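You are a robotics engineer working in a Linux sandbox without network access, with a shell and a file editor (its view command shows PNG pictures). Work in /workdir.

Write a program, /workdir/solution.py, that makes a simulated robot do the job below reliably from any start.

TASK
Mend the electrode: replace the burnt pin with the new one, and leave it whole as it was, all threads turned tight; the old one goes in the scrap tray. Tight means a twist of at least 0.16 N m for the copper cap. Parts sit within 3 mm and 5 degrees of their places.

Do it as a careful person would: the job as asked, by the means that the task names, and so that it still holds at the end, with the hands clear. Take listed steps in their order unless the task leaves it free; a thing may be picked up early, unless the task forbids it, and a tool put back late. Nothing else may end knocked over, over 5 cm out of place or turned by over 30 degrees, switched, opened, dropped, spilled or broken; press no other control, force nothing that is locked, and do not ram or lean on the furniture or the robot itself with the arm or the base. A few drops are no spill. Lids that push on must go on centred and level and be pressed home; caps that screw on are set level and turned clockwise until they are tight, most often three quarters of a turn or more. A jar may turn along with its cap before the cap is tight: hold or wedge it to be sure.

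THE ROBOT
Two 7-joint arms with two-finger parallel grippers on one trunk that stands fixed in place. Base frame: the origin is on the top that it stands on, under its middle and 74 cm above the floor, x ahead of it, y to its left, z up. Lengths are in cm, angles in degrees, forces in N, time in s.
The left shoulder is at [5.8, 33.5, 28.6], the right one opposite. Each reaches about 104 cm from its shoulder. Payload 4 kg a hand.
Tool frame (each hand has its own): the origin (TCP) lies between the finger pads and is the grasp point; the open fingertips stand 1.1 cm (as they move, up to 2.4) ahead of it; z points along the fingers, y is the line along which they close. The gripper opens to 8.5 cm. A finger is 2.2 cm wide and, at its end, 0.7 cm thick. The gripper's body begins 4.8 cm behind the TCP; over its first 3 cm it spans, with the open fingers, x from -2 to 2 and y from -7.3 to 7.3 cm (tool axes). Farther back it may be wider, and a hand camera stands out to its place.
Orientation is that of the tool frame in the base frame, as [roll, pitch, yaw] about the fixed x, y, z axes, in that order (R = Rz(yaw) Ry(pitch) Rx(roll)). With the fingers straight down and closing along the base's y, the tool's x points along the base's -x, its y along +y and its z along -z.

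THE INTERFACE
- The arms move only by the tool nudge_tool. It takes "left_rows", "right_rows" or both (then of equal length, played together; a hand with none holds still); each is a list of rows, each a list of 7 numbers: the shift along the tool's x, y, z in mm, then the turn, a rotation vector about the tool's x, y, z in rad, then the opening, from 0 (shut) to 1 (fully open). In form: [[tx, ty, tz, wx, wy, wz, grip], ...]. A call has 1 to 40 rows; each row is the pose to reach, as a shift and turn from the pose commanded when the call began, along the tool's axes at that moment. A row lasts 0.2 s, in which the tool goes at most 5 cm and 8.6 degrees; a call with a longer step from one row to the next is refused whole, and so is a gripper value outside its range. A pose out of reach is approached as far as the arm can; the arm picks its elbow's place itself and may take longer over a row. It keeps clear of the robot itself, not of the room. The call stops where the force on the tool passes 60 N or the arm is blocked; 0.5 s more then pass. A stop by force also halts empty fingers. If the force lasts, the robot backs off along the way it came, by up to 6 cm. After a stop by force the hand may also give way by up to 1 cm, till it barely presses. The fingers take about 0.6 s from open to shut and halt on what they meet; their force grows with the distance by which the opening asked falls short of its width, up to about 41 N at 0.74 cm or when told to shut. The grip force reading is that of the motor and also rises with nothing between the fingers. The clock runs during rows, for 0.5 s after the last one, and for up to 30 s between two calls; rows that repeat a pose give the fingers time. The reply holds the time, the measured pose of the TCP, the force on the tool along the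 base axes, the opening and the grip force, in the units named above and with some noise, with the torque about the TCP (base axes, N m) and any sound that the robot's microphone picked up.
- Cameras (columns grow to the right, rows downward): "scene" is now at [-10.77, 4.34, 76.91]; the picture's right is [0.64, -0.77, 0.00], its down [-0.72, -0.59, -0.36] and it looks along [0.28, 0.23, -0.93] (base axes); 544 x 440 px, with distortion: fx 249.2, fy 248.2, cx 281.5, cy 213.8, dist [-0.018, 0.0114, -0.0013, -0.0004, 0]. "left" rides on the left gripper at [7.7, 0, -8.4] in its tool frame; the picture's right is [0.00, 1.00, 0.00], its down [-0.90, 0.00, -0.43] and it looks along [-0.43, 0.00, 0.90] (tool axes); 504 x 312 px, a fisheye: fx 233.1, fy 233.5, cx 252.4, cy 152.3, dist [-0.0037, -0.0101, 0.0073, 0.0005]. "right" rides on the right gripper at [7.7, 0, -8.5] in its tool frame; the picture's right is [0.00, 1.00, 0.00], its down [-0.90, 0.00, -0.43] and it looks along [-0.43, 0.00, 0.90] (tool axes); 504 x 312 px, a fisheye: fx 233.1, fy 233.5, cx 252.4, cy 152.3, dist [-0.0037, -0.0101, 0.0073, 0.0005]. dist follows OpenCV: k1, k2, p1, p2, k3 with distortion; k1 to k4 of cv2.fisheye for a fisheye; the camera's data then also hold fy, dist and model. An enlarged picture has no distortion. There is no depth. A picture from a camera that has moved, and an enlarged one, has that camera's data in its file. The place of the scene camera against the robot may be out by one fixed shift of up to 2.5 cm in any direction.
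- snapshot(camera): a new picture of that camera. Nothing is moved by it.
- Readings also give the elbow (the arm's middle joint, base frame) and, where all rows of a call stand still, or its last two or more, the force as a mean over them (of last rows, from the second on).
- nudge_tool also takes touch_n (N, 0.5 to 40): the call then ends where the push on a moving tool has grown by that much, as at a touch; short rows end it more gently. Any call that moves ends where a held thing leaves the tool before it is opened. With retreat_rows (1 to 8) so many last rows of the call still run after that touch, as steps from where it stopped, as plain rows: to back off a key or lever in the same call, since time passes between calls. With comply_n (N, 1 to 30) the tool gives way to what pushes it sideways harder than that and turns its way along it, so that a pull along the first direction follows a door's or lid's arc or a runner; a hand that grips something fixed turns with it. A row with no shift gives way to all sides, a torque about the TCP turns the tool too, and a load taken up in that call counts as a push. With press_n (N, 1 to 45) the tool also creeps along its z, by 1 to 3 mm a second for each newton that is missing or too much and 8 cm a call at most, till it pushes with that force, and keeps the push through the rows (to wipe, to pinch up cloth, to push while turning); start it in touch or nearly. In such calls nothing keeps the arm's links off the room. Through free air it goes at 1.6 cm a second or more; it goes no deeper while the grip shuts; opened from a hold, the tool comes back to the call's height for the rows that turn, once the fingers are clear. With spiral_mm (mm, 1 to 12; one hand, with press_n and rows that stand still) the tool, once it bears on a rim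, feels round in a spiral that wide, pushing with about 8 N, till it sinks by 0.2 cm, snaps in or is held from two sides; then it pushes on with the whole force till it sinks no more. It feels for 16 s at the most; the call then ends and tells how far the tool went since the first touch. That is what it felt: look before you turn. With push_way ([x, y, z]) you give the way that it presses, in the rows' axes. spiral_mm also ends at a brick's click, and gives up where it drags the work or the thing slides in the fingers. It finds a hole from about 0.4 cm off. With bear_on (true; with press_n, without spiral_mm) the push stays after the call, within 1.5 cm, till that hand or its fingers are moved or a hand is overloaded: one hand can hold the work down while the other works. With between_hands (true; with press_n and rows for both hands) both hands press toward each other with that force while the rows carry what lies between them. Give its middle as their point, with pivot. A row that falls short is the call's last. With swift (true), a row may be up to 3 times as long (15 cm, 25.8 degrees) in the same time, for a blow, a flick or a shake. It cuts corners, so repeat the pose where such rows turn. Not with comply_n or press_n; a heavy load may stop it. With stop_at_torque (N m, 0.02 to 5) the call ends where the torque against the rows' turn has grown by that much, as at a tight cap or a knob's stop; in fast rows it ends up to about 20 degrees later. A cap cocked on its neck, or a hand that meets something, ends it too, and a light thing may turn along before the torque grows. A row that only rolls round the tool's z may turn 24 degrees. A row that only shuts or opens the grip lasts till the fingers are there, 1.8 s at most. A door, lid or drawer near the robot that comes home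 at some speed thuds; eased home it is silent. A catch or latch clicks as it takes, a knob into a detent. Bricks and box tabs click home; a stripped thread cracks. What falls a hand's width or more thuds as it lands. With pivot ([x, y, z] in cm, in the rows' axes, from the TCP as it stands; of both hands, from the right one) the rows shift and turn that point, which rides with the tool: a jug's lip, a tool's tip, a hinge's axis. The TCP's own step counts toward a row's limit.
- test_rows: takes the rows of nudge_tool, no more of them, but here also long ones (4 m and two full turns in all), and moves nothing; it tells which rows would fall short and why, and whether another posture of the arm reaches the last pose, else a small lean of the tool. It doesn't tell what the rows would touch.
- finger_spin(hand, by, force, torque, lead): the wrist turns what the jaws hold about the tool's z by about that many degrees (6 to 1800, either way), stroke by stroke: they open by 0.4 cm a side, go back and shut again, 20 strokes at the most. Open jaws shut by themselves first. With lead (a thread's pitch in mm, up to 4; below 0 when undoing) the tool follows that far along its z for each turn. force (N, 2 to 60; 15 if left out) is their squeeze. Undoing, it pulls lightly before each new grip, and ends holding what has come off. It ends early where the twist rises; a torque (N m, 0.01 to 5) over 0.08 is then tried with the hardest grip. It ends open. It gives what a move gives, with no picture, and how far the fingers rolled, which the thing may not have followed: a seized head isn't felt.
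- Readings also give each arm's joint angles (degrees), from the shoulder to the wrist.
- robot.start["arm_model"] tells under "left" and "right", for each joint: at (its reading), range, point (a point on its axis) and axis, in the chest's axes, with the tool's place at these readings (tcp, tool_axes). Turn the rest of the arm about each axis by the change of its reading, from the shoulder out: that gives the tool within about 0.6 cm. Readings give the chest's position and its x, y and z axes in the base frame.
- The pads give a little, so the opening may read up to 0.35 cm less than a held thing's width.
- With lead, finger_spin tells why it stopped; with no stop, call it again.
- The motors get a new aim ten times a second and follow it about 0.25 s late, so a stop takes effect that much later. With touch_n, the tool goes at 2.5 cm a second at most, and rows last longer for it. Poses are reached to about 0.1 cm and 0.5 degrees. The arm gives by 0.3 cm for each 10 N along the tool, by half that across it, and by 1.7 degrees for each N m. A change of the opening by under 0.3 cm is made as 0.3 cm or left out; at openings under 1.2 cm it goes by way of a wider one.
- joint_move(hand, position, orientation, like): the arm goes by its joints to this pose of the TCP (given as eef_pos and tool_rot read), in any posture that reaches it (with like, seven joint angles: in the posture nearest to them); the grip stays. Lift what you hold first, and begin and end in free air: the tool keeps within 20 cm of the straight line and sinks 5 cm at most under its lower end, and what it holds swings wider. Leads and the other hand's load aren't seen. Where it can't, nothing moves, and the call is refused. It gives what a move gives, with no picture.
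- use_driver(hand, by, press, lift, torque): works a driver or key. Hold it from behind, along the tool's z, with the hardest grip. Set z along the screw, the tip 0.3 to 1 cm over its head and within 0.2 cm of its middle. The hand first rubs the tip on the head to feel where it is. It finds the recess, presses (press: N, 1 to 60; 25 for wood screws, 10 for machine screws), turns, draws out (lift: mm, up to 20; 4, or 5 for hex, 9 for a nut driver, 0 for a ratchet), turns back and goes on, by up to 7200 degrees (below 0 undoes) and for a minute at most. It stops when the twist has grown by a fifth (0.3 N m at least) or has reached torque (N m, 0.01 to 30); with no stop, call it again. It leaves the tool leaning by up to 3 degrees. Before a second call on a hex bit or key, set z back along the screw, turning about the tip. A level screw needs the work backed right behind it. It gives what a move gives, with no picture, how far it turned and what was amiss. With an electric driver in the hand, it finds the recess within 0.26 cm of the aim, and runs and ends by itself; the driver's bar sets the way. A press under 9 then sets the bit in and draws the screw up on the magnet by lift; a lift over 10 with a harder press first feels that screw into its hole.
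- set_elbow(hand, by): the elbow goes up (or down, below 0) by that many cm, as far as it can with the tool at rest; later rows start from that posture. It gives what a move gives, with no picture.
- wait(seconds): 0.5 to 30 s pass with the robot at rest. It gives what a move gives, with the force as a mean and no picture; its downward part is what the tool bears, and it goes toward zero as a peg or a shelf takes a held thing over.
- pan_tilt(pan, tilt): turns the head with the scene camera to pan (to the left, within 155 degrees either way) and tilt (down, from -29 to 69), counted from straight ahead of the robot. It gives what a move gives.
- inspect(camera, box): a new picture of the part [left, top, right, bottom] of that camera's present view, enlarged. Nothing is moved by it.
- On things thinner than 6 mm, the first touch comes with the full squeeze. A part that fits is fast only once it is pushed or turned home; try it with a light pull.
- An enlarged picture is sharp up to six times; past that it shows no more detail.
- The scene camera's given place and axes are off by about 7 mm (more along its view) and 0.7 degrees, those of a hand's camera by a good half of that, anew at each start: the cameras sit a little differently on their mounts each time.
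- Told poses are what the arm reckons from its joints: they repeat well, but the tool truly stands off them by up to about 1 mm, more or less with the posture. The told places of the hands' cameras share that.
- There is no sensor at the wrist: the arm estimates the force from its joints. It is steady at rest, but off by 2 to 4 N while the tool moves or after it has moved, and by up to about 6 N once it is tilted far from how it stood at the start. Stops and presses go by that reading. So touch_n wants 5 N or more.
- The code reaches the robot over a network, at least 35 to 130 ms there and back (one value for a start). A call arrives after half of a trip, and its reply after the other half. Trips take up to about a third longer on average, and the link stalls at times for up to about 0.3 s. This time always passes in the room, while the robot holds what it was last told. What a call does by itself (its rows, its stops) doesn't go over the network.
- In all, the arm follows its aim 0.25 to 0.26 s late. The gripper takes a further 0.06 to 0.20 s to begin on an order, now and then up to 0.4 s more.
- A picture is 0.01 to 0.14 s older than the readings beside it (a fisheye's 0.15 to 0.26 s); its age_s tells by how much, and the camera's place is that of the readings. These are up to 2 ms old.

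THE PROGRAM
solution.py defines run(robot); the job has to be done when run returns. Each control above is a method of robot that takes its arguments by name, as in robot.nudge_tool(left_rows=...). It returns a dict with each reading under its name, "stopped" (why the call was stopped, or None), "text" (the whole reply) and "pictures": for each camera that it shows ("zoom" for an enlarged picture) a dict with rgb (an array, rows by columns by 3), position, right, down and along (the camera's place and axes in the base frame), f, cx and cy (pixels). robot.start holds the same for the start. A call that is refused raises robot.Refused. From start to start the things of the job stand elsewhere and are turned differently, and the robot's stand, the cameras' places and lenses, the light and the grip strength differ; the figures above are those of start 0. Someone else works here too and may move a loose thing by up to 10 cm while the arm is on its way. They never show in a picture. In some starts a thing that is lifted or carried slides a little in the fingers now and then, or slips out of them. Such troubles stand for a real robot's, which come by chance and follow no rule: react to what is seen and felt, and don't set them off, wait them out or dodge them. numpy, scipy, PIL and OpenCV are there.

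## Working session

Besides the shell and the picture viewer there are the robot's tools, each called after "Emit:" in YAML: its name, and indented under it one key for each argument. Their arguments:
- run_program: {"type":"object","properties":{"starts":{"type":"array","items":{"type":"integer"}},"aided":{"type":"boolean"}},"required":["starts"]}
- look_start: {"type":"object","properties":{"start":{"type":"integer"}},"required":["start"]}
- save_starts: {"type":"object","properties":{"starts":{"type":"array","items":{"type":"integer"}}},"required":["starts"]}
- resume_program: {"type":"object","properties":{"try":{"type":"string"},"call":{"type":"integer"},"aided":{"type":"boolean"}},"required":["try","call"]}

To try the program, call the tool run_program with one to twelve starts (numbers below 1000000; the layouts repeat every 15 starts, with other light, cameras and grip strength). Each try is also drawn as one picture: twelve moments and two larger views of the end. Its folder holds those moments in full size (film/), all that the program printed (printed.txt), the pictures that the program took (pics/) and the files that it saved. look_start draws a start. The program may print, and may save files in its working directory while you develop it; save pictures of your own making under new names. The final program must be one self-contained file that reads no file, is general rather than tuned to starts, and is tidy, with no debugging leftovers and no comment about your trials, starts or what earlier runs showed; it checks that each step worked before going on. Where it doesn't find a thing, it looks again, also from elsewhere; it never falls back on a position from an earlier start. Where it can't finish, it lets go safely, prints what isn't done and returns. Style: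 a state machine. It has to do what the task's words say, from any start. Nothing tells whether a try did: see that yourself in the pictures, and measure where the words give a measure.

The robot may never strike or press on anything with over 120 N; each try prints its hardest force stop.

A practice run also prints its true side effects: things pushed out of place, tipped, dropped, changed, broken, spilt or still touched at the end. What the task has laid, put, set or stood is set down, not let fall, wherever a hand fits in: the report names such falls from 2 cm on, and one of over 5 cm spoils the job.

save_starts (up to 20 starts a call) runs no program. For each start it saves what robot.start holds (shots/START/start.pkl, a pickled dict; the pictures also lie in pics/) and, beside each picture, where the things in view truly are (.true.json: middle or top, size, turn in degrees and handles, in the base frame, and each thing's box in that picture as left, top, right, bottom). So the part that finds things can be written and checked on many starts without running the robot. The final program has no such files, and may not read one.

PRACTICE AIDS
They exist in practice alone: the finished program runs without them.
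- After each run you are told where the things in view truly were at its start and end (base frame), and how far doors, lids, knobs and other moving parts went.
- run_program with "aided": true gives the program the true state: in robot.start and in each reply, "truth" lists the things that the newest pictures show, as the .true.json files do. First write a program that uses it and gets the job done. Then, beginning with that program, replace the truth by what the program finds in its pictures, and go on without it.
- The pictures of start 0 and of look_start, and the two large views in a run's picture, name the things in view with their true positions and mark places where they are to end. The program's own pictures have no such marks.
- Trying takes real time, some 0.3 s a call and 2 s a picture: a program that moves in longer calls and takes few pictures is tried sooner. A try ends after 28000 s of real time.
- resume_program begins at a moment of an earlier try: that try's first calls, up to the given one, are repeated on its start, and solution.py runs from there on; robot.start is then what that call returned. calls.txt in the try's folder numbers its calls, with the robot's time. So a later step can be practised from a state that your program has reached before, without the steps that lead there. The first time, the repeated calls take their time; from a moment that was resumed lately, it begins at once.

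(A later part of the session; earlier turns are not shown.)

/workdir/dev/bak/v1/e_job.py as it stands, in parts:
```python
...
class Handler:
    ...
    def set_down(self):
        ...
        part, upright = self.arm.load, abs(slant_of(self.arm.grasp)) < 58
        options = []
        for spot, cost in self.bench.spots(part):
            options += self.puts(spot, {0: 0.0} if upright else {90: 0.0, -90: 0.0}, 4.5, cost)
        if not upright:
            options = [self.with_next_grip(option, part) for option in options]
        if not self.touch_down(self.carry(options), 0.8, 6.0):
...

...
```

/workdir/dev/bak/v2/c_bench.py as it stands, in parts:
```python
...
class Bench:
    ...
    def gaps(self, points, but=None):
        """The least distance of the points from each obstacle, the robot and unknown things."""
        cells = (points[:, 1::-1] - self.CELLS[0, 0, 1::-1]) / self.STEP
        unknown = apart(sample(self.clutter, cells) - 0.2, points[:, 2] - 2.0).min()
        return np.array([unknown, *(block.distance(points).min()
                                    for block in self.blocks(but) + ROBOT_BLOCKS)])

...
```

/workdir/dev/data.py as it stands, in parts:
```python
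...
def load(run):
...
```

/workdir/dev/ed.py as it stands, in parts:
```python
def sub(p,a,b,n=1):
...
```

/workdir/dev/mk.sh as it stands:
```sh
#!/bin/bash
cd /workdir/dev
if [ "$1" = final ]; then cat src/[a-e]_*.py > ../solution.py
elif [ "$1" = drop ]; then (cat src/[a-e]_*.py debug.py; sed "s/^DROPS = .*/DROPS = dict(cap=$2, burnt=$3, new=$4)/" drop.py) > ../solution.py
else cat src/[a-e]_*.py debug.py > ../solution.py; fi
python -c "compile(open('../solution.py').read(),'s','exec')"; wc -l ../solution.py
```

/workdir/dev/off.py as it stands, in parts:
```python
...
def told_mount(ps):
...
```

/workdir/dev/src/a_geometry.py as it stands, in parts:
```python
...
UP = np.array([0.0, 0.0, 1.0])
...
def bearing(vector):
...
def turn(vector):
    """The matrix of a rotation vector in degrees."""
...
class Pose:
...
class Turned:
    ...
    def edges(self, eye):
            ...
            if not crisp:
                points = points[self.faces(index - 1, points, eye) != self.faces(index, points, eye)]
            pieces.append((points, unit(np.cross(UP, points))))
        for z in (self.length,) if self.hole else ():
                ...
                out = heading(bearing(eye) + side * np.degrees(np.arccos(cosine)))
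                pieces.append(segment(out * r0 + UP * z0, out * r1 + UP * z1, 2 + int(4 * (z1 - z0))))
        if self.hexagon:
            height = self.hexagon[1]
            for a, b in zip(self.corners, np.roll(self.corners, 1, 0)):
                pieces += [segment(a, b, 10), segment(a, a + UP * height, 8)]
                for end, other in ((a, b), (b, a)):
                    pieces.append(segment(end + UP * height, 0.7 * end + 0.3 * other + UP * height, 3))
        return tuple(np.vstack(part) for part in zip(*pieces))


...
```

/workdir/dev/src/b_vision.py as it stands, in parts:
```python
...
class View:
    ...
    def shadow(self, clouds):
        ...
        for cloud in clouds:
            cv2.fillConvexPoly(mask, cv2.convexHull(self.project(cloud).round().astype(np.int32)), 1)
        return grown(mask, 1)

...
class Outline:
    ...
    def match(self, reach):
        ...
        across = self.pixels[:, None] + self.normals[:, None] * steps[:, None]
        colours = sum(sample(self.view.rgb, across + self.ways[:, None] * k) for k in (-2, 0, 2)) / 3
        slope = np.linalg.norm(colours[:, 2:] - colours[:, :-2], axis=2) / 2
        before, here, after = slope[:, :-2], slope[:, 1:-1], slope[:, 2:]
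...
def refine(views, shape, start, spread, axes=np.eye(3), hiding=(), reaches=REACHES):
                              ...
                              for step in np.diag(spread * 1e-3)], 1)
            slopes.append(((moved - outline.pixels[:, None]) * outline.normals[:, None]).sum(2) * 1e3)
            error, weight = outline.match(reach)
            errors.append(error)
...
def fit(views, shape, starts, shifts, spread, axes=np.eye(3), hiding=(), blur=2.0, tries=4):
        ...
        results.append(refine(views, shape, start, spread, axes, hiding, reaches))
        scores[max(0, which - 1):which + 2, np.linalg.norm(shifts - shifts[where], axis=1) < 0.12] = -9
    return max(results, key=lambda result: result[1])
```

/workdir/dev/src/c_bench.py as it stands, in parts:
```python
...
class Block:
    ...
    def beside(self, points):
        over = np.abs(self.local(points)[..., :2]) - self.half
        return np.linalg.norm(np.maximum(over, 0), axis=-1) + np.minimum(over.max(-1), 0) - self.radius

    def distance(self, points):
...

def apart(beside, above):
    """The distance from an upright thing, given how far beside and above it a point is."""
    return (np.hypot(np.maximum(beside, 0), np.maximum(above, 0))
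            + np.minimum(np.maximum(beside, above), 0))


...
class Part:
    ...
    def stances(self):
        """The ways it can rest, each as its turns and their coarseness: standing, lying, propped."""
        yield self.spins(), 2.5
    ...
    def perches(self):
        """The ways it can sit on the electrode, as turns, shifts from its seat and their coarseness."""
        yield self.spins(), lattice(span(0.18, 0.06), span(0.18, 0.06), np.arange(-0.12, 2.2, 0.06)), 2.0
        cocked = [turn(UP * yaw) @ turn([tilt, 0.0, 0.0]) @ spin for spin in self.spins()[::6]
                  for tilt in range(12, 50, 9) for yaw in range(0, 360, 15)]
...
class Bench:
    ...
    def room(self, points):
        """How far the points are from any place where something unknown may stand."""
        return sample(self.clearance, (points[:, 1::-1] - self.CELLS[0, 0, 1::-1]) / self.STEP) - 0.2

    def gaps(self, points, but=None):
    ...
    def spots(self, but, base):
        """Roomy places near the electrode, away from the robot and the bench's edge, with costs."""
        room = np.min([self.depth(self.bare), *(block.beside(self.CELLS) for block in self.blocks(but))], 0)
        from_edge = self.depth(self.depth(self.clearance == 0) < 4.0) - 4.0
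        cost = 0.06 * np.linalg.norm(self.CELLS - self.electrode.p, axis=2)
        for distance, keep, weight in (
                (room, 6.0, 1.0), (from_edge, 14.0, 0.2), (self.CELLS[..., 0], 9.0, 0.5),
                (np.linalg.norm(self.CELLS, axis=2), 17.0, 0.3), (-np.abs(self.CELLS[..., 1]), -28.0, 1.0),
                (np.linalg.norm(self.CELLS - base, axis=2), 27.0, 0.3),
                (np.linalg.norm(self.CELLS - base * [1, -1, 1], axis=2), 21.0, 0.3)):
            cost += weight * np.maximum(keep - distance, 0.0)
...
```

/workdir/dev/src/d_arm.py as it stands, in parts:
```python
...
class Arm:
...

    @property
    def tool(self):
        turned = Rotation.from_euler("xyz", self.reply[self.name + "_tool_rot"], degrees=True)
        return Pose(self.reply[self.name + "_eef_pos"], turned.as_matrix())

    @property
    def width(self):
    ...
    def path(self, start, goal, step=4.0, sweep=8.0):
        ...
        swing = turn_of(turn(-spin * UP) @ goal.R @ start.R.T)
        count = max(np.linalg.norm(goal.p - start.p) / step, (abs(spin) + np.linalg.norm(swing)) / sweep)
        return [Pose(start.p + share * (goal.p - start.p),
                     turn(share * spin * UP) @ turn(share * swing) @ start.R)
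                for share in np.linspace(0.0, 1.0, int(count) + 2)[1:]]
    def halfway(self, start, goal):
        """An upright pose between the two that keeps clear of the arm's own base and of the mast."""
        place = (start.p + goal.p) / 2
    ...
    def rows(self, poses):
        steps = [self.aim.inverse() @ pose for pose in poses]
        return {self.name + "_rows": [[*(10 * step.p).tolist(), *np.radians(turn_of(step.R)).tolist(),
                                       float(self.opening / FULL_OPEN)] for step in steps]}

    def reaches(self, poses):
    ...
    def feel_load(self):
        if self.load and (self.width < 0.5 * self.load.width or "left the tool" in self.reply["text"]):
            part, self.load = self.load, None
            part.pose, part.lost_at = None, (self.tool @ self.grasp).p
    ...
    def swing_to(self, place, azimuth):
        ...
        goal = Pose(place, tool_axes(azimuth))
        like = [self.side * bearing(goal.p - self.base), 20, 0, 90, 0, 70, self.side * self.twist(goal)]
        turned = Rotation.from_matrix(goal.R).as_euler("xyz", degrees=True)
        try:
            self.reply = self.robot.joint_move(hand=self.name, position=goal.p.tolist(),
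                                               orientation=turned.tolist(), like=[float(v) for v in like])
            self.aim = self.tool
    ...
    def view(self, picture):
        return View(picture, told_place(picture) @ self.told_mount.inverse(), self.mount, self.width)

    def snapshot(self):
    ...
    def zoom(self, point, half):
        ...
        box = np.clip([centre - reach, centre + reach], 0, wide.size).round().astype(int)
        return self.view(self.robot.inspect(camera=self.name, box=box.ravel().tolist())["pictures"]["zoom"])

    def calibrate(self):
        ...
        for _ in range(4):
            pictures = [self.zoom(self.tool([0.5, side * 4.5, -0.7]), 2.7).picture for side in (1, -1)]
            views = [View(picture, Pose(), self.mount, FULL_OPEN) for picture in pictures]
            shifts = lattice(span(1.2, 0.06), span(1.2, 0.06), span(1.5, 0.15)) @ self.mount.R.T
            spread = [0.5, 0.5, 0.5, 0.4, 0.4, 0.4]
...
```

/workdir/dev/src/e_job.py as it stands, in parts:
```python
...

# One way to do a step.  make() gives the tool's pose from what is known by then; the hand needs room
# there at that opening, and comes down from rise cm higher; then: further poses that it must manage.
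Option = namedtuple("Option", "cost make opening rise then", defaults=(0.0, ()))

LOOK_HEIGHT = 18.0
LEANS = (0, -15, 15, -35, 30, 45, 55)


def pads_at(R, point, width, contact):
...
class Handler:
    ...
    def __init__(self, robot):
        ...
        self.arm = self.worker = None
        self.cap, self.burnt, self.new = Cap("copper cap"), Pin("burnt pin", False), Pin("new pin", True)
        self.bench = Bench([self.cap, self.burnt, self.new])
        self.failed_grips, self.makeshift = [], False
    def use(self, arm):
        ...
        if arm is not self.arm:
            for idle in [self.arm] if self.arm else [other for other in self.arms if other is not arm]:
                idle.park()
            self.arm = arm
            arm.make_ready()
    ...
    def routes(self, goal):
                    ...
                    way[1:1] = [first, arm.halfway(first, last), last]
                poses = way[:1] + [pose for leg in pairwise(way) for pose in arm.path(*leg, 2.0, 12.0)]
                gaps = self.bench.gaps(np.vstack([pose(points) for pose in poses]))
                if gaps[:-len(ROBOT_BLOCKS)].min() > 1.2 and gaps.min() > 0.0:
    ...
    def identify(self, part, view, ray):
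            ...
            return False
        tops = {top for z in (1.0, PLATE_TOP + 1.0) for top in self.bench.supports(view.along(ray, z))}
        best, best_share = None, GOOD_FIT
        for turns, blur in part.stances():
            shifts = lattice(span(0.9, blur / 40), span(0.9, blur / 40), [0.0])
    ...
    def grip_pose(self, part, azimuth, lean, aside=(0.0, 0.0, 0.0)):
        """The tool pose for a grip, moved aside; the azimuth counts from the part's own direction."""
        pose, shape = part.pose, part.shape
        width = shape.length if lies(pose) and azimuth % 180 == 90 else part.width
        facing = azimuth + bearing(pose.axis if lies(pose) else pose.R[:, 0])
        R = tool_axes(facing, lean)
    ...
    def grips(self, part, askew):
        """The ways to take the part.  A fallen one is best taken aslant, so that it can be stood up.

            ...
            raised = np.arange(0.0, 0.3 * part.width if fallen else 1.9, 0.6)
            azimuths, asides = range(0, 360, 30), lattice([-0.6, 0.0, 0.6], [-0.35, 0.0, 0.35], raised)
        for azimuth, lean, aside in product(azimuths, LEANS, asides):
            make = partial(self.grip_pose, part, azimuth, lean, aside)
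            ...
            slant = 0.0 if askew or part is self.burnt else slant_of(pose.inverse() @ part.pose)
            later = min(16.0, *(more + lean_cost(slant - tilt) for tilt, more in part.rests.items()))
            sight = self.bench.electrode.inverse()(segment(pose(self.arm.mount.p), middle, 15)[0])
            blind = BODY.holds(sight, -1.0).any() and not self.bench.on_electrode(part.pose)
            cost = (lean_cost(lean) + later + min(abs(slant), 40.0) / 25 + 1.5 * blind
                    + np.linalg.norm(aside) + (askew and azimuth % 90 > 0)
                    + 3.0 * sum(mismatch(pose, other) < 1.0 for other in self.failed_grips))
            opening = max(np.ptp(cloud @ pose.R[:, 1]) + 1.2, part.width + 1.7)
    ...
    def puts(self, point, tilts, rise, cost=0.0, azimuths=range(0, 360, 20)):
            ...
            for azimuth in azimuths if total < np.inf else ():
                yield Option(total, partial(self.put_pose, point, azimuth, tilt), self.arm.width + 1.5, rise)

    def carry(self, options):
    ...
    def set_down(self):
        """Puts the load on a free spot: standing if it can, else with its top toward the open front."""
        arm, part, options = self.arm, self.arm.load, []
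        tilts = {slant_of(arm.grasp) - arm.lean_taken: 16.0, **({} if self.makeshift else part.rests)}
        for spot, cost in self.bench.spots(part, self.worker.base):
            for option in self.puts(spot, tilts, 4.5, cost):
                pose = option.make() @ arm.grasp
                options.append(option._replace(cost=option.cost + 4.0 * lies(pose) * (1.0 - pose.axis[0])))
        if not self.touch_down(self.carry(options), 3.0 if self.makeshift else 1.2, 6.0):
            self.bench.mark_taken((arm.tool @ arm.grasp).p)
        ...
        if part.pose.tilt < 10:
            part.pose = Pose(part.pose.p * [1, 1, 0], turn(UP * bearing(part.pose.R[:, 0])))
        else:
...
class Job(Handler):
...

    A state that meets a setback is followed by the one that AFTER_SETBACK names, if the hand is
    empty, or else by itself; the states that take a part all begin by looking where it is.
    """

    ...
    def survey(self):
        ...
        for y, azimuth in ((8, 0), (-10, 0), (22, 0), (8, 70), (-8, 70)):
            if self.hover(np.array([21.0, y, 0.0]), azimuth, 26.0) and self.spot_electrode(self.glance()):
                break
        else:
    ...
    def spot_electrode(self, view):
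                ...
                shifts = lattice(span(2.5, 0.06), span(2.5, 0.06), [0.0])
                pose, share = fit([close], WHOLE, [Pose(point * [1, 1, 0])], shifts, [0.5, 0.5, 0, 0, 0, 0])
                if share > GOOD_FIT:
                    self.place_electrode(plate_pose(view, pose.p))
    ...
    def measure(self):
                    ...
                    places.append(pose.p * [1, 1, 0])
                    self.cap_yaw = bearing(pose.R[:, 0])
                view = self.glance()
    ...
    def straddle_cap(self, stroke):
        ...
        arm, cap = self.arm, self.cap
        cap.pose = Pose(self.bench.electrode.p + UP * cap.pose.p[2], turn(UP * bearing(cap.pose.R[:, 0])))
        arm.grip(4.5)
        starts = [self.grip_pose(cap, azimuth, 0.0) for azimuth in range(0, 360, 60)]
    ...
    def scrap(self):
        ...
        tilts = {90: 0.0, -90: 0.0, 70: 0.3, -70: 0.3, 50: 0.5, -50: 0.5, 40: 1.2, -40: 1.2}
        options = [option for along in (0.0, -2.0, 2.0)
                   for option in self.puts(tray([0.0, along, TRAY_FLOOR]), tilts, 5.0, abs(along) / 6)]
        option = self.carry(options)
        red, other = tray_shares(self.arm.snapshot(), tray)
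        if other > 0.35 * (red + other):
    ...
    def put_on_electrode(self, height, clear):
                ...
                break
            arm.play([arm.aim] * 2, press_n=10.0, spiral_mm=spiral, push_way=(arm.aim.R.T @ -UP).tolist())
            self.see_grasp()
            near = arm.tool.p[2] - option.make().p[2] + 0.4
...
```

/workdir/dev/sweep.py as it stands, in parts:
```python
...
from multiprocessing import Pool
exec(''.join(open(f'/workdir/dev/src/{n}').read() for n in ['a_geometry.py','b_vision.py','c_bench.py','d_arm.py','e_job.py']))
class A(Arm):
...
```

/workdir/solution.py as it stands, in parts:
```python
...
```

```bash
cd /workdir/dev && sed -n 216,236p src/c_bench.py && python - <<'EOF'
from ed import sub
A,B,C,D,J='a_geometry.py','b_vision.py','c_bench.py','d_arm.py','e_job.py'
sub(A,'''                points = points[self.faces(index - 1, points, eye) != self.faces(index, points, eye)]
''','''                below, above = self.faces(index - 1, points, eye), self.faces(index, points, eye)
                points = points[below != above]
''')
sub(A,'''                pieces.append(segment(out * r0 + UP * z0, out * r1 + UP * z1, 2 + int(4 * (z1 - z0))))
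''','''                count = 2 + int(4 * (z1 - z0))
                pieces.append(segment(out * r0 + UP * z0, out * r1 + UP * z1, count))
''')
sub(A,'''            height = self.hexagon[1]
''','''            up = UP * self.hexagon[1]
''')
sub(A,'segment(a, a + UP * height, 8)','segment(a, a + up, 8)')
sub(A,'segment(end + UP * height, 0.7 * end + 0.3 * other + UP * height, 3)','segment(end + up, 0.7 * end + 0.3 * other + up, 3)')
sub(B,'''            cv2.fillConvexPoly(mask, cv2.convexHull(self.project(cloud).round().astype(np.int32)), 1)
''','''            hull = cv2.convexHull(self.project(cloud).round().astype(np.int32))
            cv2.fillConvexPoly(mask, hull, 1)
''')
sub(B,'''        colours = sum(sample(self.view.rgb, across + self.ways[:, None] * k) for k in (-2, 0, 2)) / 3
''','''        along = self.ways[:, None]
        colours = sum(sample(self.view.rgb, across + along * k) for k in (-2, 0, 2)) / 3
''')
sub(B,'''            slopes.append(((moved - outline.pixels[:, None]) * outline.normals[:, None]).sum(2) * 1e3)
''','''            drift = moved - outline.pixels[:, None]
            slopes.append((drift * outline.normals[:, None]).sum(2) * 1e3)
''')
sub(B,'''        scores[max(0, which - 1):which + 2, np.linalg.norm(shifts - shifts[where], axis=1) < 0.12] = -9
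''','''        near = np.linalg.norm(shifts - shifts[where], axis=1) < 0.12
        scores[max(0, which - 1):which + 2, near] = -9
''')
sub(C,'''        return np.linalg.norm(np.maximum(over, 0), axis=-1) + np.minimum(over.max(-1), 0) - self.radius
''','''        return apart(over[..., 0], over[..., 1]) - self.radius
''')
sub(C,'''def apart(beside, above):
    """The distance from an upright thing, given how far beside and above it a point is."""
    return (np.hypot(np.maximum(beside, 0), np.maximum(above, 0))
            + np.minimum(np.maximum(beside, above), 0))
''','''def apart(one, other):
    """The signed distance from a thing, given how far beyond two square faces of it a point is."""
    return (np.hypot(np.maximum(one, 0), np.maximum(other, 0))
            + np.minimum(np.maximum(one, other), 0))
''')
sub(C,'"""The ways it can rest, each as its turns and their coarseness: standing, lying, propped."""','"""The ways it can rest (standing, lying, propped), as turns and their coarseness."""')
sub(C,'''        """The ways it can sit on the electrode, as turns, shifts from its seat and their coarseness."""
        yield self.spins(), lattice(span(0.18, 0.06), span(0.18, 0.06), np.arange(-0.12, 2.2, 0.06)), 2.0
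''','''        """The ways it can sit on the electrode (level, cocked), as turns, shifts and coarseness."""
        across = span(0.18, 0.06)
        yield self.spins(), lattice(across, across, np.arange(-0.12, 2.2, 0.06)), 2.0
''')
sub(C,'''        return sample(self.clearance, (points[:, 1::-1] - self.CELLS[0, 0, 1::-1]) / self.STEP) - 0.2
''','''        cells = (points[:, 1::-1] - self.CELLS[0, 0, 1::-1]) / self.STEP
        return sample(self.clearance, cells) - 0.2
''')
sub(C,'''        room = np.min([self.depth(self.bare), *(block.beside(self.CELLS) for block in self.blocks(but))], 0)
''','''        gaps = [block.beside(self.CELLS) for block in self.blocks(but)]
        room = np.min([self.depth(self.bare), *gaps], 0)
''')
sub(C,'''                (room, 6.0, 1.0), (from_edge, 14.0, 0.2), (self.CELLS[..., 0], 9.0, 0.5),
                (np.linalg.norm(self.CELLS, axis=2), 17.0, 0.3), (-np.abs(self.CELLS[..., 1]), -28.0, 1.0),
''','''                (room, 6.0, 1.0), (from_edge, 14.0, 0.2),
                (self.CELLS[..., 0], 9.0, 0.5), (-np.abs(self.CELLS[..., 1]), -28.0, 1.0),
                (np.linalg.norm(self.CELLS, axis=2), 17.0, 0.3),
''')
sub(D,'''        count = max(np.linalg.norm(goal.p - start.p) / step, (abs(spin) + np.linalg.norm(swing)) / sweep)
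''','''        count = max(np.linalg.norm(goal.p - start.p) / step,
                    (abs(spin) + np.linalg.norm(swing)) / sweep)
''')
sub(D,"between the two that keeps clear of the arm's own base and of the mast","between the two that keeps clear of the arm's own base and the mast")
sub(D,'''        return {self.name + "_rows": [[*(10 * step.p).tolist(), *np.radians(turn_of(step.R)).tolist(),
                                       float(self.opening / FULL_OPEN)] for step in steps]}
''','''        rows = [[*10 * step.p, *np.radians(turn_of(step.R)), self.opening / FULL_OPEN]
                for step in steps]
        return {self.name + "_rows": np.array(rows).tolist()}
''')
sub(D,'''        if self.load and (self.width < 0.5 * self.load.width or "left the tool" in self.reply["text"]):
''','''        """Raises a setback if the load has gone, once it has had time to come to rest."""
        if self.load and (self.width < self.load.width / 2 or "left the tool" in self.reply["text"]):
'''.replace('''        if self.load and (self.width < self.load.width / 2 or "left the tool" in self.reply["text"]):
''','''        gone = "left the tool" in self.reply["text"]
        if self.load and (gone or self.width < 0.5 * self.load.width):
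'''))
sub(D,'''        like = [self.side * bearing(goal.p - self.base), 20, 0, 90, 0, 70, self.side * self.twist(goal)]
''','''        shoulder, wrist = self.side * bearing(goal.p - self.base), self.side * self.twist(goal)
        like = np.array([shoulder, 20, 0, 90, 0, 70, wrist])
''')
sub(D,'like=[float(v) for v in like])','like=like.tolist())')
sub(D,'''        return View(picture, told_place(picture) @ self.told_mount.inverse(), self.mount, self.width)
''','''        tool = told_place(picture) @ self.told_mount.inverse()
        return View(picture, tool, self.mount, self.width)
''')
sub(D,'''        return self.view(self.robot.inspect(camera=self.name, box=box.ravel().tolist())["pictures"]["zoom"])
''','''        reply = self.robot.inspect(camera=self.name, box=box.ravel().tolist())
        return self.view(reply["pictures"]["zoom"])
''')
sub(D,'''            pictures = [self.zoom(self.tool([0.5, side * 4.5, -0.7]), 2.7).picture for side in (1, -1)]
            views = [View(picture, Pose(), self.mount, FULL_OPEN) for picture in pictures]
''','''            zooms = [self.zoom(self.tool([0.5, side * 4.5, -0.7]), 2.7) for side in (1, -1)]
            views = [View(zoom.picture, Pose(), self.mount, FULL_OPEN) for zoom in zooms]
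''')
sub(J,'''# One way to do a step.  make() gives the tool's pose from what is known by then; the hand needs room
# there at that opening, and comes down from rise cm higher; then: further poses that it must manage.
''','''# One way to do a step.  make() gives the tool's pose from what is known by then.  The hand needs
# room there at that opening, comes down from rise cm higher, and must manage the poses in then.
''')
sub(J,'''        self.cap, self.burnt, self.new = Cap("copper cap"), Pin("burnt pin", False), Pin("new pin", True)
''','''        self.cap = Cap("copper cap")
        self.burnt, self.new = Pin("burnt pin", white=False), Pin("new pin", white=True)
''')
sub(J,'''            for idle in [self.arm] if self.arm else [other for other in self.arms if other is not arm]:
                idle.park()
''','''            next(other for other in self.arms if other is not arm).park()
''')
sub(J,'''                poses = way[:1] + [pose for leg in pairwise(way) for pose in arm.path(*leg, 2.0, 12.0)]
''','''                poses = sum((arm.path(*leg, 2.0, 12.0) for leg in pairwise(way)), way[:1])
''')
sub(J,'''        tops = {top for z in (1.0, PLATE_TOP + 1.0) for top in self.bench.supports(view.along(ray, z))}
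''','''        tops = {top for z in (1.0, PLATE_TOP + 1.0)
                for top in self.bench.supports(view.along(ray, z))}
''')
sub(J,"the azimuth counts from the part's own direction","the azimuth counts from the part's direction")
sub(J,"A fallen one is best taken aslant, so that it can be stood up.","A fallen one is best taken aslant, to be stood up.")
sub(J,'''            azimuths, asides = range(0, 360, 30), lattice([-0.6, 0.0, 0.6], [-0.35, 0.0, 0.35], raised)
''','''            azimuths, asides = range(0, 360, 30), lattice(span(0.6, 0.6), span(0.35, 0.35), raised)
''')
sub(J,'''            later = min(16.0, *(more + lean_cost(slant - tilt) for tilt, more in part.rests.items()))
''','''            later = min(more + lean_cost(slant - tilt) for tilt, more in part.rests.items())
''')
sub(J,'''lean_cost(lean) + later + min(abs(slant), 40.0) / 25 + 1.5 * blind
''','''lean_cost(lean) + min(later, AS_IT_LAY) + min(abs(slant), 40.0) / 25 + 1.5 * blind
'''.replace('min(later, AS_IT_LAY) + min(abs(slant), 40.0) / 25 + 1.5 * blind\n','min(later, AS_IT_LAY) + min(abs(slant), 40.0) / 25\n'))
sub(J,'''                    + np.linalg.norm(aside) + (askew and azimuth % 90 > 0)
''','''                    + 1.5 * blind + np.linalg.norm(aside) + (askew and azimuth % 90 > 0)
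''')
sub(J,'''LEANS = (0, -15, 15, -35, 30, 45, 55)
''','''LEANS = (0, -15, 15, -35, 30, 45, 55)
AS_IT_LAY = 16.0  # the cost of putting a fallen part down no better than it was
''')
sub(J,'''                yield Option(total, partial(self.put_pose, point, azimuth, tilt), self.arm.width + 1.5, rise)
''','''                make = partial(self.put_pose, point, azimuth, tilt)
                yield Option(total, make, self.arm.width + 1.5, rise)
''')
sub(J,'standing if it can, else with its top toward the open front.','standing if it can, else with its top to the front.')
sub(J,'''        tilts = {slant_of(arm.grasp) - arm.lean_taken: 16.0, **({} if self.makeshift else part.rests)}
''','''        tilts = {slant_of(arm.grasp) - arm.lean_taken: AS_IT_LAY}
        if not self.makeshift:
            tilts.update(part.rests)
''')
sub(J,'''                options.append(option._replace(cost=option.cost + 4.0 * lies(pose) * (1.0 - pose.axis[0])))
''','''                turned_away = lies(pose) * (1.0 - pose.axis[0])
                options.append(option._replace(cost=option.cost + 4.0 * turned_away))
''')
sub(J,'''            if self.hover(np.array([21.0, y, 0.0]), azimuth, 26.0) and self.spot_electrode(self.glance()):
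''','''            place = np.array([21.0, y, 0.0])
            if self.hover(place, azimuth, 26.0) and self.spot_electrode(self.glance()):
''')
sub(J,'''                pose, share = fit([close], WHOLE, [Pose(point * [1, 1, 0])], shifts, [0.5, 0.5, 0, 0, 0, 0])
''','''                starts = [Pose(point * [1, 1, 0])]
                pose, share = fit([close], WHOLE, starts, shifts, [0.5, 0.5, 0, 0, 0, 0])
''')
sub(J,'''        cap.pose = Pose(self.bench.electrode.p + UP * cap.pose.p[2], turn(UP * bearing(cap.pose.R[:, 0])))
''','''        cap.pose = Pose(self.bench.electrode.p + UP * cap.pose.p[2], turn(UP * cap.pose.yaw))
''')
sub(A,'''    @property
    def tilt(self):''','''    @property
    def yaw(self):
        return bearing(self.R[:, 0])

    @property
    def tilt(self):''')
sub(J,'turn(UP * bearing(part.pose.R[:, 0]))','turn(UP * part.pose.yaw)')
sub(J,'self.cap_yaw = bearing(pose.R[:, 0])','self.cap_yaw = pose.yaw')
sub(J,'bearing(pose.axis if lies(pose) else pose.R[:, 0])','(bearing(pose.axis) if lies(pose) else pose.yaw)')
sub(J,'''        options = [option for along in (0.0, -2.0, 2.0)
                   for option in self.puts(tray([0.0, along, TRAY_FLOOR]), tilts, 5.0, abs(along) / 6)]
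        option = self.carry(options)
''','''        options = []
        for along in (0.0, -2.0, 2.0):
            options += self.puts(tray([0.0, along, TRAY_FLOOR]), tilts, 5.0, abs(along) / 6)
        option = self.carry(options)
''')
sub(J,'''            arm.play([arm.aim] * 2, press_n=10.0, spiral_mm=spiral, push_way=(arm.aim.R.T @ -UP).tolist())
''','''            down = (arm.aim.R.T @ -UP).tolist()
            arm.play([arm.aim] * 2, press_n=10.0, spiral_mm=spiral, push_way=down)
''')
sub(J,'''    A state that meets a setback is followed by the one that AFTER_SETBACK names, if the hand is
    empty, or else by itself; the states that take a part all begin by looking where it is.
''','''    survey, measure, unscrew, stow_cap, take_burnt, scrap, take_new, insert, take_cap, put_cap,
    tighten, finish: that is the order when all goes well.  The states that take a part begin by
    looking where it is, and each state that puts one down leads back there to have that checked.
    After a setback, recover names the state to go on with.
''')
EOF
./mk.sh final; python names.py; awk 'length>100{print length": "$0}' ../solution.py; sed -n '/^class Job/,$p' ../solution.py
```

```text
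    def spots(self, but, base):
        """Roomy places near the electrode, away from the robot and the bench's edge, with costs."""
        room = np.min([self.depth(self.bare), *(block.beside(self.CELLS) for block in self.blocks(but))], 0)
        from_edge = self.depth(self.depth(self.clearance == 0) < 4.0) - 4.0
        cost = 0.06 * np.linalg.norm(self.CELLS - self.electrode.p, axis=2)
        for distance, keep, weight in (
                (room, 6.0, 1.0), (from_edge, 14.0, 0.2), (self.CELLS[..., 0], 9.0, 0.5),
                (np.linalg.norm(self.CELLS, axis=2), 17.0, 0.3), (-np.abs(self.CELLS[..., 1]), -28.0, 1.0),
                (np.linalg.norm(self.CELLS - base, axis=2), 27.0, 0.3),
                (np.linalg.norm(self.CELLS - base * [1, -1, 1], axis=2), 21.0, 0.3)):
            cost += weight * np.maximum(keep - distance, 0.0)
        cost[room < 2.5] = np.inf
        for _ in range(10):
            best = np.unravel_index(np.argmin(cost), cost.shape)
            if np.isfinite(cost[best]):
                yield self.CELLS[best], cost[best]
            cost[np.linalg.norm(self.CELLS - self.CELLS[best], axis=2) < 4.0] = np.inf

    def electrode_shadow(self, view):
        nipples = box_points(np.array([[-0.7, -3.4, 3.6], [0.7, 3.4, 5.0]]), 2.0)
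        return view.shadow([self.electrode(BODY.cloud * [1.1, 1.1, 1.0]), self.electrode(nipples)])
1686 ../solution.py
undefined {}
unused ['run']
attr? []
class Job(Handler):
    """Each state is a method that does one step and returns the name of the next state.

    survey, measure, unscrew, stow_cap, take_burnt, scrap, take_new, insert, take_cap, put_cap,
    tighten, finish: that is the order when all goes well.  The states that take a part begin by
    looking where it is, and each state that puts one down leads back there to have that checked.
    After a setback, recover names the state to go on with.
    """

    AFTER_SETBACK = {"stow_cap": "unscrew", "scrap": "take_burnt", "insert": "take_new",
                     "put_cap": "take_cap", "tighten": "take_cap"}
    MAX_VISITS = 12

    def __init__(self, robot):
        super().__init__(robot)
        self.cap_yaw = None
        self.scrapped = self.seated = self.tight = False

    def survey(self):
        self.use(self.arms[0])
        for y, azimuth in ((8, 0), (-10, 0), (22, 0), (8, 70), (-8, 70)):
            place = np.array([21.0, y, 0.0])
            if self.hover(place, azimuth, 26.0) and self.spot_electrode(self.glance()):
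                break
        else:
            raise Setback("the electrode is nowhere to be seen")
        if self.bench.tray is None:
            self.find_tray()
        self.worker = max(self.arms, key=lambda arm: min(
            np.linalg.norm(self.bench.electrode.p - arm.base) - 5.0,
            np.linalg.norm(self.bench.tray.p - arm.base)))
        return "measure"

    def spot_electrode(self, view):
        blobs = view.blobs(view.copper & ~view.hand_shadow(), 7.0)
        for ray, area in sorted(blobs, key=lambda blob: abs(np.log(blob[1] / 18.0)))[:3]:
            point = view.along(ray, 7.0)
            close = self.arm.zoom(point, 6.0) if area > 6.0 and point[0] > 3.0 else None
            if close:
                shifts = lattice(span(2.5, 0.06), span(2.5, 0.06), [0.0])
                starts = [Pose(point * [1, 1, 0])]
                pose, share = fit([close], WHOLE, starts, shifts, [0.5, 0.5, 0, 0, 0, 0])
                if share > GOOD_FIT:
                    self.place_electrode(plate_pose(view, pose.p))
                    return True
        return False

    def place_electrode(self, pose):
        self.bench.electrode = pose
        self.cap.pose, self.burnt.pose = pose.shifted(UP * CAP_SEAT), pose.shifted(UP * PIN_SEAT)

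    def measure(self):
        """Fixes the electrode's axis from three sides, and makes sure that the new pin is there."""
        self.use(self.worker)
        electrode, places = self.bench.electrode, []
        middle = bearing(electrode.p - self.arm.base)
        starts = [Pose(self.cap.pose.p, R) for R in self.cap.spins()]
        shifts = lattice(span(0.6, 0.04), span(0.6, 0.04), [0.0])
        for by in (-120, 0, 120):
            if self.hover(electrode.p, middle + by * self.arm.side, 16.0):
                close = self.arm.zoom(electrode.p + UP * 8.0, 3.8)
                pose, share = fit([close], CAP, starts, shifts, [0.5, 0.5, 0.02, 0.0, 0.0, 3.0],
                                  hiding=self.hiding(self.cap))
                if share > GOOD_FIT:
                    places.append(pose.p * [1, 1, 0])
                    self.cap_yaw = pose.yaw
                view = self.glance()
                if self.new.pose is None:
                    self.spot(self.new, view)
        if not places:
            return "survey"
        self.place_electrode(Pose(np.mean(places, axis=0), electrode.R))
        if self.new.pose is None:
            self.find(self.new)
        return "unscrew"

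    def straddle_cap(self, stroke):
        """Lowers the open fingers beside two flats of the cap, where such strokes are free."""
        arm, cap = self.arm, self.cap
        cap.pose = Pose(self.bench.electrode.p + UP * cap.pose.p[2], turn(UP * cap.pose.yaw))
        arm.grip(4.5)
        starts = [self.grip_pose(cap, azimuth, 0.0) for azimuth in range(0, 360, 60)]
        option = self.go_best([Option(0.0, lambda start=start: start, 4.5, 6.5,
                                      [start.rolled(stroke * share) for share in (0.33, 0.67, 1.0)])
                               for start in starts if abs(arm.twist(start) - stroke) < 150], cap)
        if option is None:
            raise Setback("the hand can't turn round the cap")
        arm.move(option.make().shifted(UP * 3.2), 1.5)
        if not arm.lower(option.make(), 8.0, 0.25):
            raise Setback("the hand met something on its way down to the cap")

    def grip_flats(self, opening):
        self.arm.grip(opening)
        if abs(self.arm.width - self.cap.width) > 0.15:
            raise Setback("the fingers are not on the cap's flats")

    def unscrew(self):
        """Turns the cap back, stroke by stroke, till it follows a light pull."""
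        self.use(self.worker)
        self.find(self.cap)
        if not self.bench.on_electrode(self.cap.pose):
            return "take_burnt"
        if self.cap.pose.p[2] > THREAD_START + 0.35:
            self.fetch(self.cap)
            return "stow_cap"
        arm = self.arm
        self.straddle_cap(-120.0)
        for _ in range(15):
            self.grip_flats(0.0)
            low = arm.tool.p[2]
            if not arm.roll(-120.0):
                raise Setback("the cap does not turn")
            turned = arm.aim
            arm.play([turned.shifted(UP * 0.4)] * 3)
            if arm.tool.p[2] - low > 0.3:
                self.cap.pose = arm.tool @ Pose(UP * (fingertip(arm.width) + self.cap.hold_upright),
                                                np.diag([1.0, -1.0, -1.0]))
                self.makeshift = False
                self.hold(self.cap)
                self.lift(PIN_TOP)
                return "stow_cap"
            arm.play([turned.shifted(UP * PITCH / 3)])
            arm.grip(4.5)
            arm.roll(120.0)
        raise Setback("the cap does not come off")

    def stow_cap(self):
        self.set_down()
        return "take_burnt"

    def fetch(self, part):
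        """Picks the part up, with the other arm if the working one can't get at it."""
        for arm in sorted(self.arms, key=lambda arm: arm is not self.worker):
            if arm is not self.arm:
                self.use(arm)
                self.find(part)
            if self.pick_up(part):
                return
        raise Setback(f"neither hand can get at the {part.name}")

    def must_regrip(self):
        """Whether the load is in the wrong hand, or sits too badly in it to be fitted."""
        arm = self.arm
        return (arm is not self.worker or abs(slant_of(arm.grasp)) > 37 or self.makeshift
                or abs(arm.width - arm.load.width) > 0.15)

    def scrap_in_tray(self):
        """Whether a look into the tray shows a pin's collar lying there."""
        view = self.find_tray()
        rays = self.copper_blobs(view, self.burnt, 0.6)
        return any(self.bench.in_tray(view.along(ray, 1.1), 0.7) for ray in rays)

    def take_burnt(self):
        self.use(self.worker)
        if self.burnt.pose is None and self.scrap_in_tray():
            self.scrapped = True
            return "finish" if self.tight else "take_new"
        self.scrapped = False
        self.find(self.burnt)
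        self.fetch(self.burnt)
        return "scrap"

    def scrap(self):
        """Rests the burnt pin on the tray's floor, lying or well tilted, and lets go."""
        if self.makeshift:
            self.set_down()
            return "take_burnt"
        self.find_tray()
        tray = self.bench.tray
        tilts = {90: 0.0, -90: 0.0, 70: 0.3, -70: 0.3, 50: 0.5, -50: 0.5, 40: 1.2, -40: 1.2}
        options = []
        for along in (0.0, -2.0, 2.0):
            options += self.puts(tray([0.0, along, TRAY_FLOOR]), tilts, 5.0, abs(along) / 6)
        option = self.carry(options)
        red, other = tray_shares(self.arm.snapshot(), tray)
        if other > 0.35 * (red + other):
            raise Setback("the scrap tray is no longer where it was")
        if not self.touch_down(option, 1.0, 6.0):
            raise Setback("the burnt pin met something above the tray's floor")
        self.let_go()
        self.burnt.pose, self.burnt.lost_at = None, tray.p
        return "take_burnt"

    def take_new(self):
        self.use(self.worker)
        self.find(self.new)
        pose = self.new.pose
        self.seated = self.bench.on_electrode(pose) and pose.p[2] < PIN_SEAT + 0.3 and pose.tilt < 5
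        if self.seated:
            return "take_cap"
        self.fetch(self.new)
        return "insert"

    def put_on_electrode(self, height, clear):
        """Lowers the load down the electrode's axis to that height, feeling for it if it sticks."""
        arm, part = self.arm, self.arm.load
        if self.must_regrip():
            self.set_down()
            return
        azimuths = self.cap_yaw + np.arange(0, 360, part.symmetry)
        place, near = self.bench.electrode.p + UP * height, clear + 0.6 - height
        option = self.carry(self.puts(place, {0: 0.0}, near + 1.4, azimuths=azimuths))
        for spiral in (1.5, 2.0, 3.0, 5.0):
            if self.touch_down(option, near, 7.0):
                break
            down = (arm.aim.R.T @ -UP).tolist()
            arm.play([arm.aim] * 2, press_n=10.0, spiral_mm=spiral, push_way=down)
            self.see_grasp()
            near = arm.tool.p[2] - option.make().p[2] + 0.4
            if near < 0.75:
                break
            arm.move(arm.aim.shifted(UP * 0.4), 0.4)
        else:
            self.makeshift = True
            self.lift(clear)
            self.remeasure()
            raise Setback(f"the {part.name} does not go down on the electrode")
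        self.let_go()

    def remeasure(self):
        """Fixes the electrode's axis anew from beside it, with the arm as it is now."""
        arm, electrode = self.arm, self.bench.electrode
        arm.move(arm.aim.shifted(-3.5 * heading(azimuth_of(arm.aim))), 2.0)
        close = arm.zoom(electrode.p + UP * 7.0, 3.8)
        hiding = [(arm.load.shape, arm.tool @ arm.grasp)] + self.hiding(None)[:-1]
        shifts = lattice(span(0.4, 0.03), span(0.4, 0.03), [0.0])
        pose, share = fit([close], BODY, [electrode], shifts, [0.3, 0.3, 0, 0, 0, 0], hiding=hiding)
        if share > GOOD_FIT:
            self.bench.electrode = pose

    def insert(self):
        self.put_on_electrode(PIN_SEAT, NECK_TOP)
        return "take_new"

    def take_cap(self):
        self.use(self.worker)
        self.find(self.cap)
        pose = self.cap.pose
        level = pose.p[2] < THREAD_START + 0.35 and pose.tilt < 3
        if self.bench.on_electrode(pose) and (level or pose.p[2] < THREAD_START - 0.05):
            return "tighten"
        self.fetch(self.cap)
        return "put_cap"

    def put_cap(self):
        self.put_on_electrode(THREAD_START, PIN_TOP)
        return "take_cap"

    def meets_resistance(self, angle, flats):
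        """Turns the cap on; True once it holds so fast that its corners wedge the jaws apart.

        Against a squeeze of about 18 N that takes 0.3 N m, well over the twist that is asked.
        """
        arm, wedged = self.arm, flats + 0.05
        end = azimuth_of(arm.aim) - angle
        for _ in range(6):
            left = wrap(azimuth_of(arm.aim) - end)
            if left < 2.0 or arm.width >= wedged:
                break
            if not arm.roll(left, 10.0, stop_at_torque=0.4) and arm.width < wedged:
                arm.roll(4.0, 2.0)
        return arm.width >= wedged

    def tighten(self):
        """Screws the cap on till it resists.  It is tight if it is then down on its seat."""
        arm, foot, flats = self.arm, self.cap.pose.p[2], np.inf
        self.straddle_cap(120.0)
        for _ in range(12):
            self.grip_flats(2.7)
            arm.play([arm.aim.shifted(UP * -0.12)])
            flats = min(flats, arm.width)
            resisted = self.meets_resistance(120.0, flats)
            if resisted:
                break
            sunk = np.clip(foot - CAP_SEAT, 0.0, PITCH / 3)
            foot -= sunk
            arm.play([arm.aim.shifted(UP * (0.12 - sunk))])
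            arm.grip(4.5)
            arm.roll(-120.0)
        self.let_go()
        self.find(self.cap)
        self.tight = resisted and self.cap.pose.p[2] < CAP_SEAT + 0.2
        return "take_burnt" if self.tight else "unscrew" if resisted else "take_cap"

    def finish(self):
        self.arm.rise()
        print("Done: the new pin is in, the cap is tight and the burnt pin lies in the scrap tray.")
        return None

    def recover(self, state):
        """Frees the fingers unless they carry something, and names the state to go on with."""
        arm = self.arm
        if arm and arm.load:
            if arm.load is self.cap:
                return "put_cap" if self.seated else "stow_cap"
            return "insert" if arm.load is self.new else "scrap"
        if arm and arm.opening < arm.width - 0.1:
            self.let_go()
        return self.AFTER_SETBACK.get(state, state)

    def give_up(self, robot):
        """Puts down what is held, draws the hand back and tells what is left to do."""
        for _ in range(3 if self.arm else 0):
            try:
                if self.arm.load:
                    self.set_down()
                self.arm.rise()
                break
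            except (Setback, robot.Refused) as trouble:
                print(f"While stopping: {trouble}")
                self.makeshift = True
        steps = {"the burnt pin is not in the scrap tray": self.scrapped,
                 "the new pin is not in the electrode": self.seated,
                 "the cap is not screwed on tight": self.tight}
        print("Not finished: " + "; ".join(step for step, done in steps.items() if not done) + ".")


def run(robot):
    job = Job(robot)
    state, failed, visits = "survey", False, Counter()
    while state:
        visits[state] += 1
        if visits[state] > job.MAX_VISITS:
            job.give_up(robot)
            return
        try:
            if failed:
                failed, state = False, job.recover(state)
            state = getattr(job, state)()
        except (Setback, robot.Refused) as trouble:
            print(f"{state}: {trouble}")
            failed = True
```

```bash
cd /workdir/dev && bash mk.sh final && python3 -m py_compile ../solution.py && wc -l ../solution.py && python3 names.py | head; cat mk.sh
```

```text
1686 ../solution.py
1686 ../solution.py
undefined {}
unused ['run']
attr? []
#!/bin/bash
cd /workdir/dev
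if [ "$1" = final ]; then cat src/[a-e]_*.py > ../solution.py
elif [ "$1" = drop ]; then (cat src/[a-e]_*.py debug.py; sed "s/^DROPS = .*/DROPS = dict(cap=$2, burnt=$3, new=$4)/" drop.py) > ../solution.py
else cat src/[a-e]_*.py debug.py > ../solution.py; fi
python -c "compile(open('../solution.py').read(),'s','exec')"; wc -l ../solution.py
```

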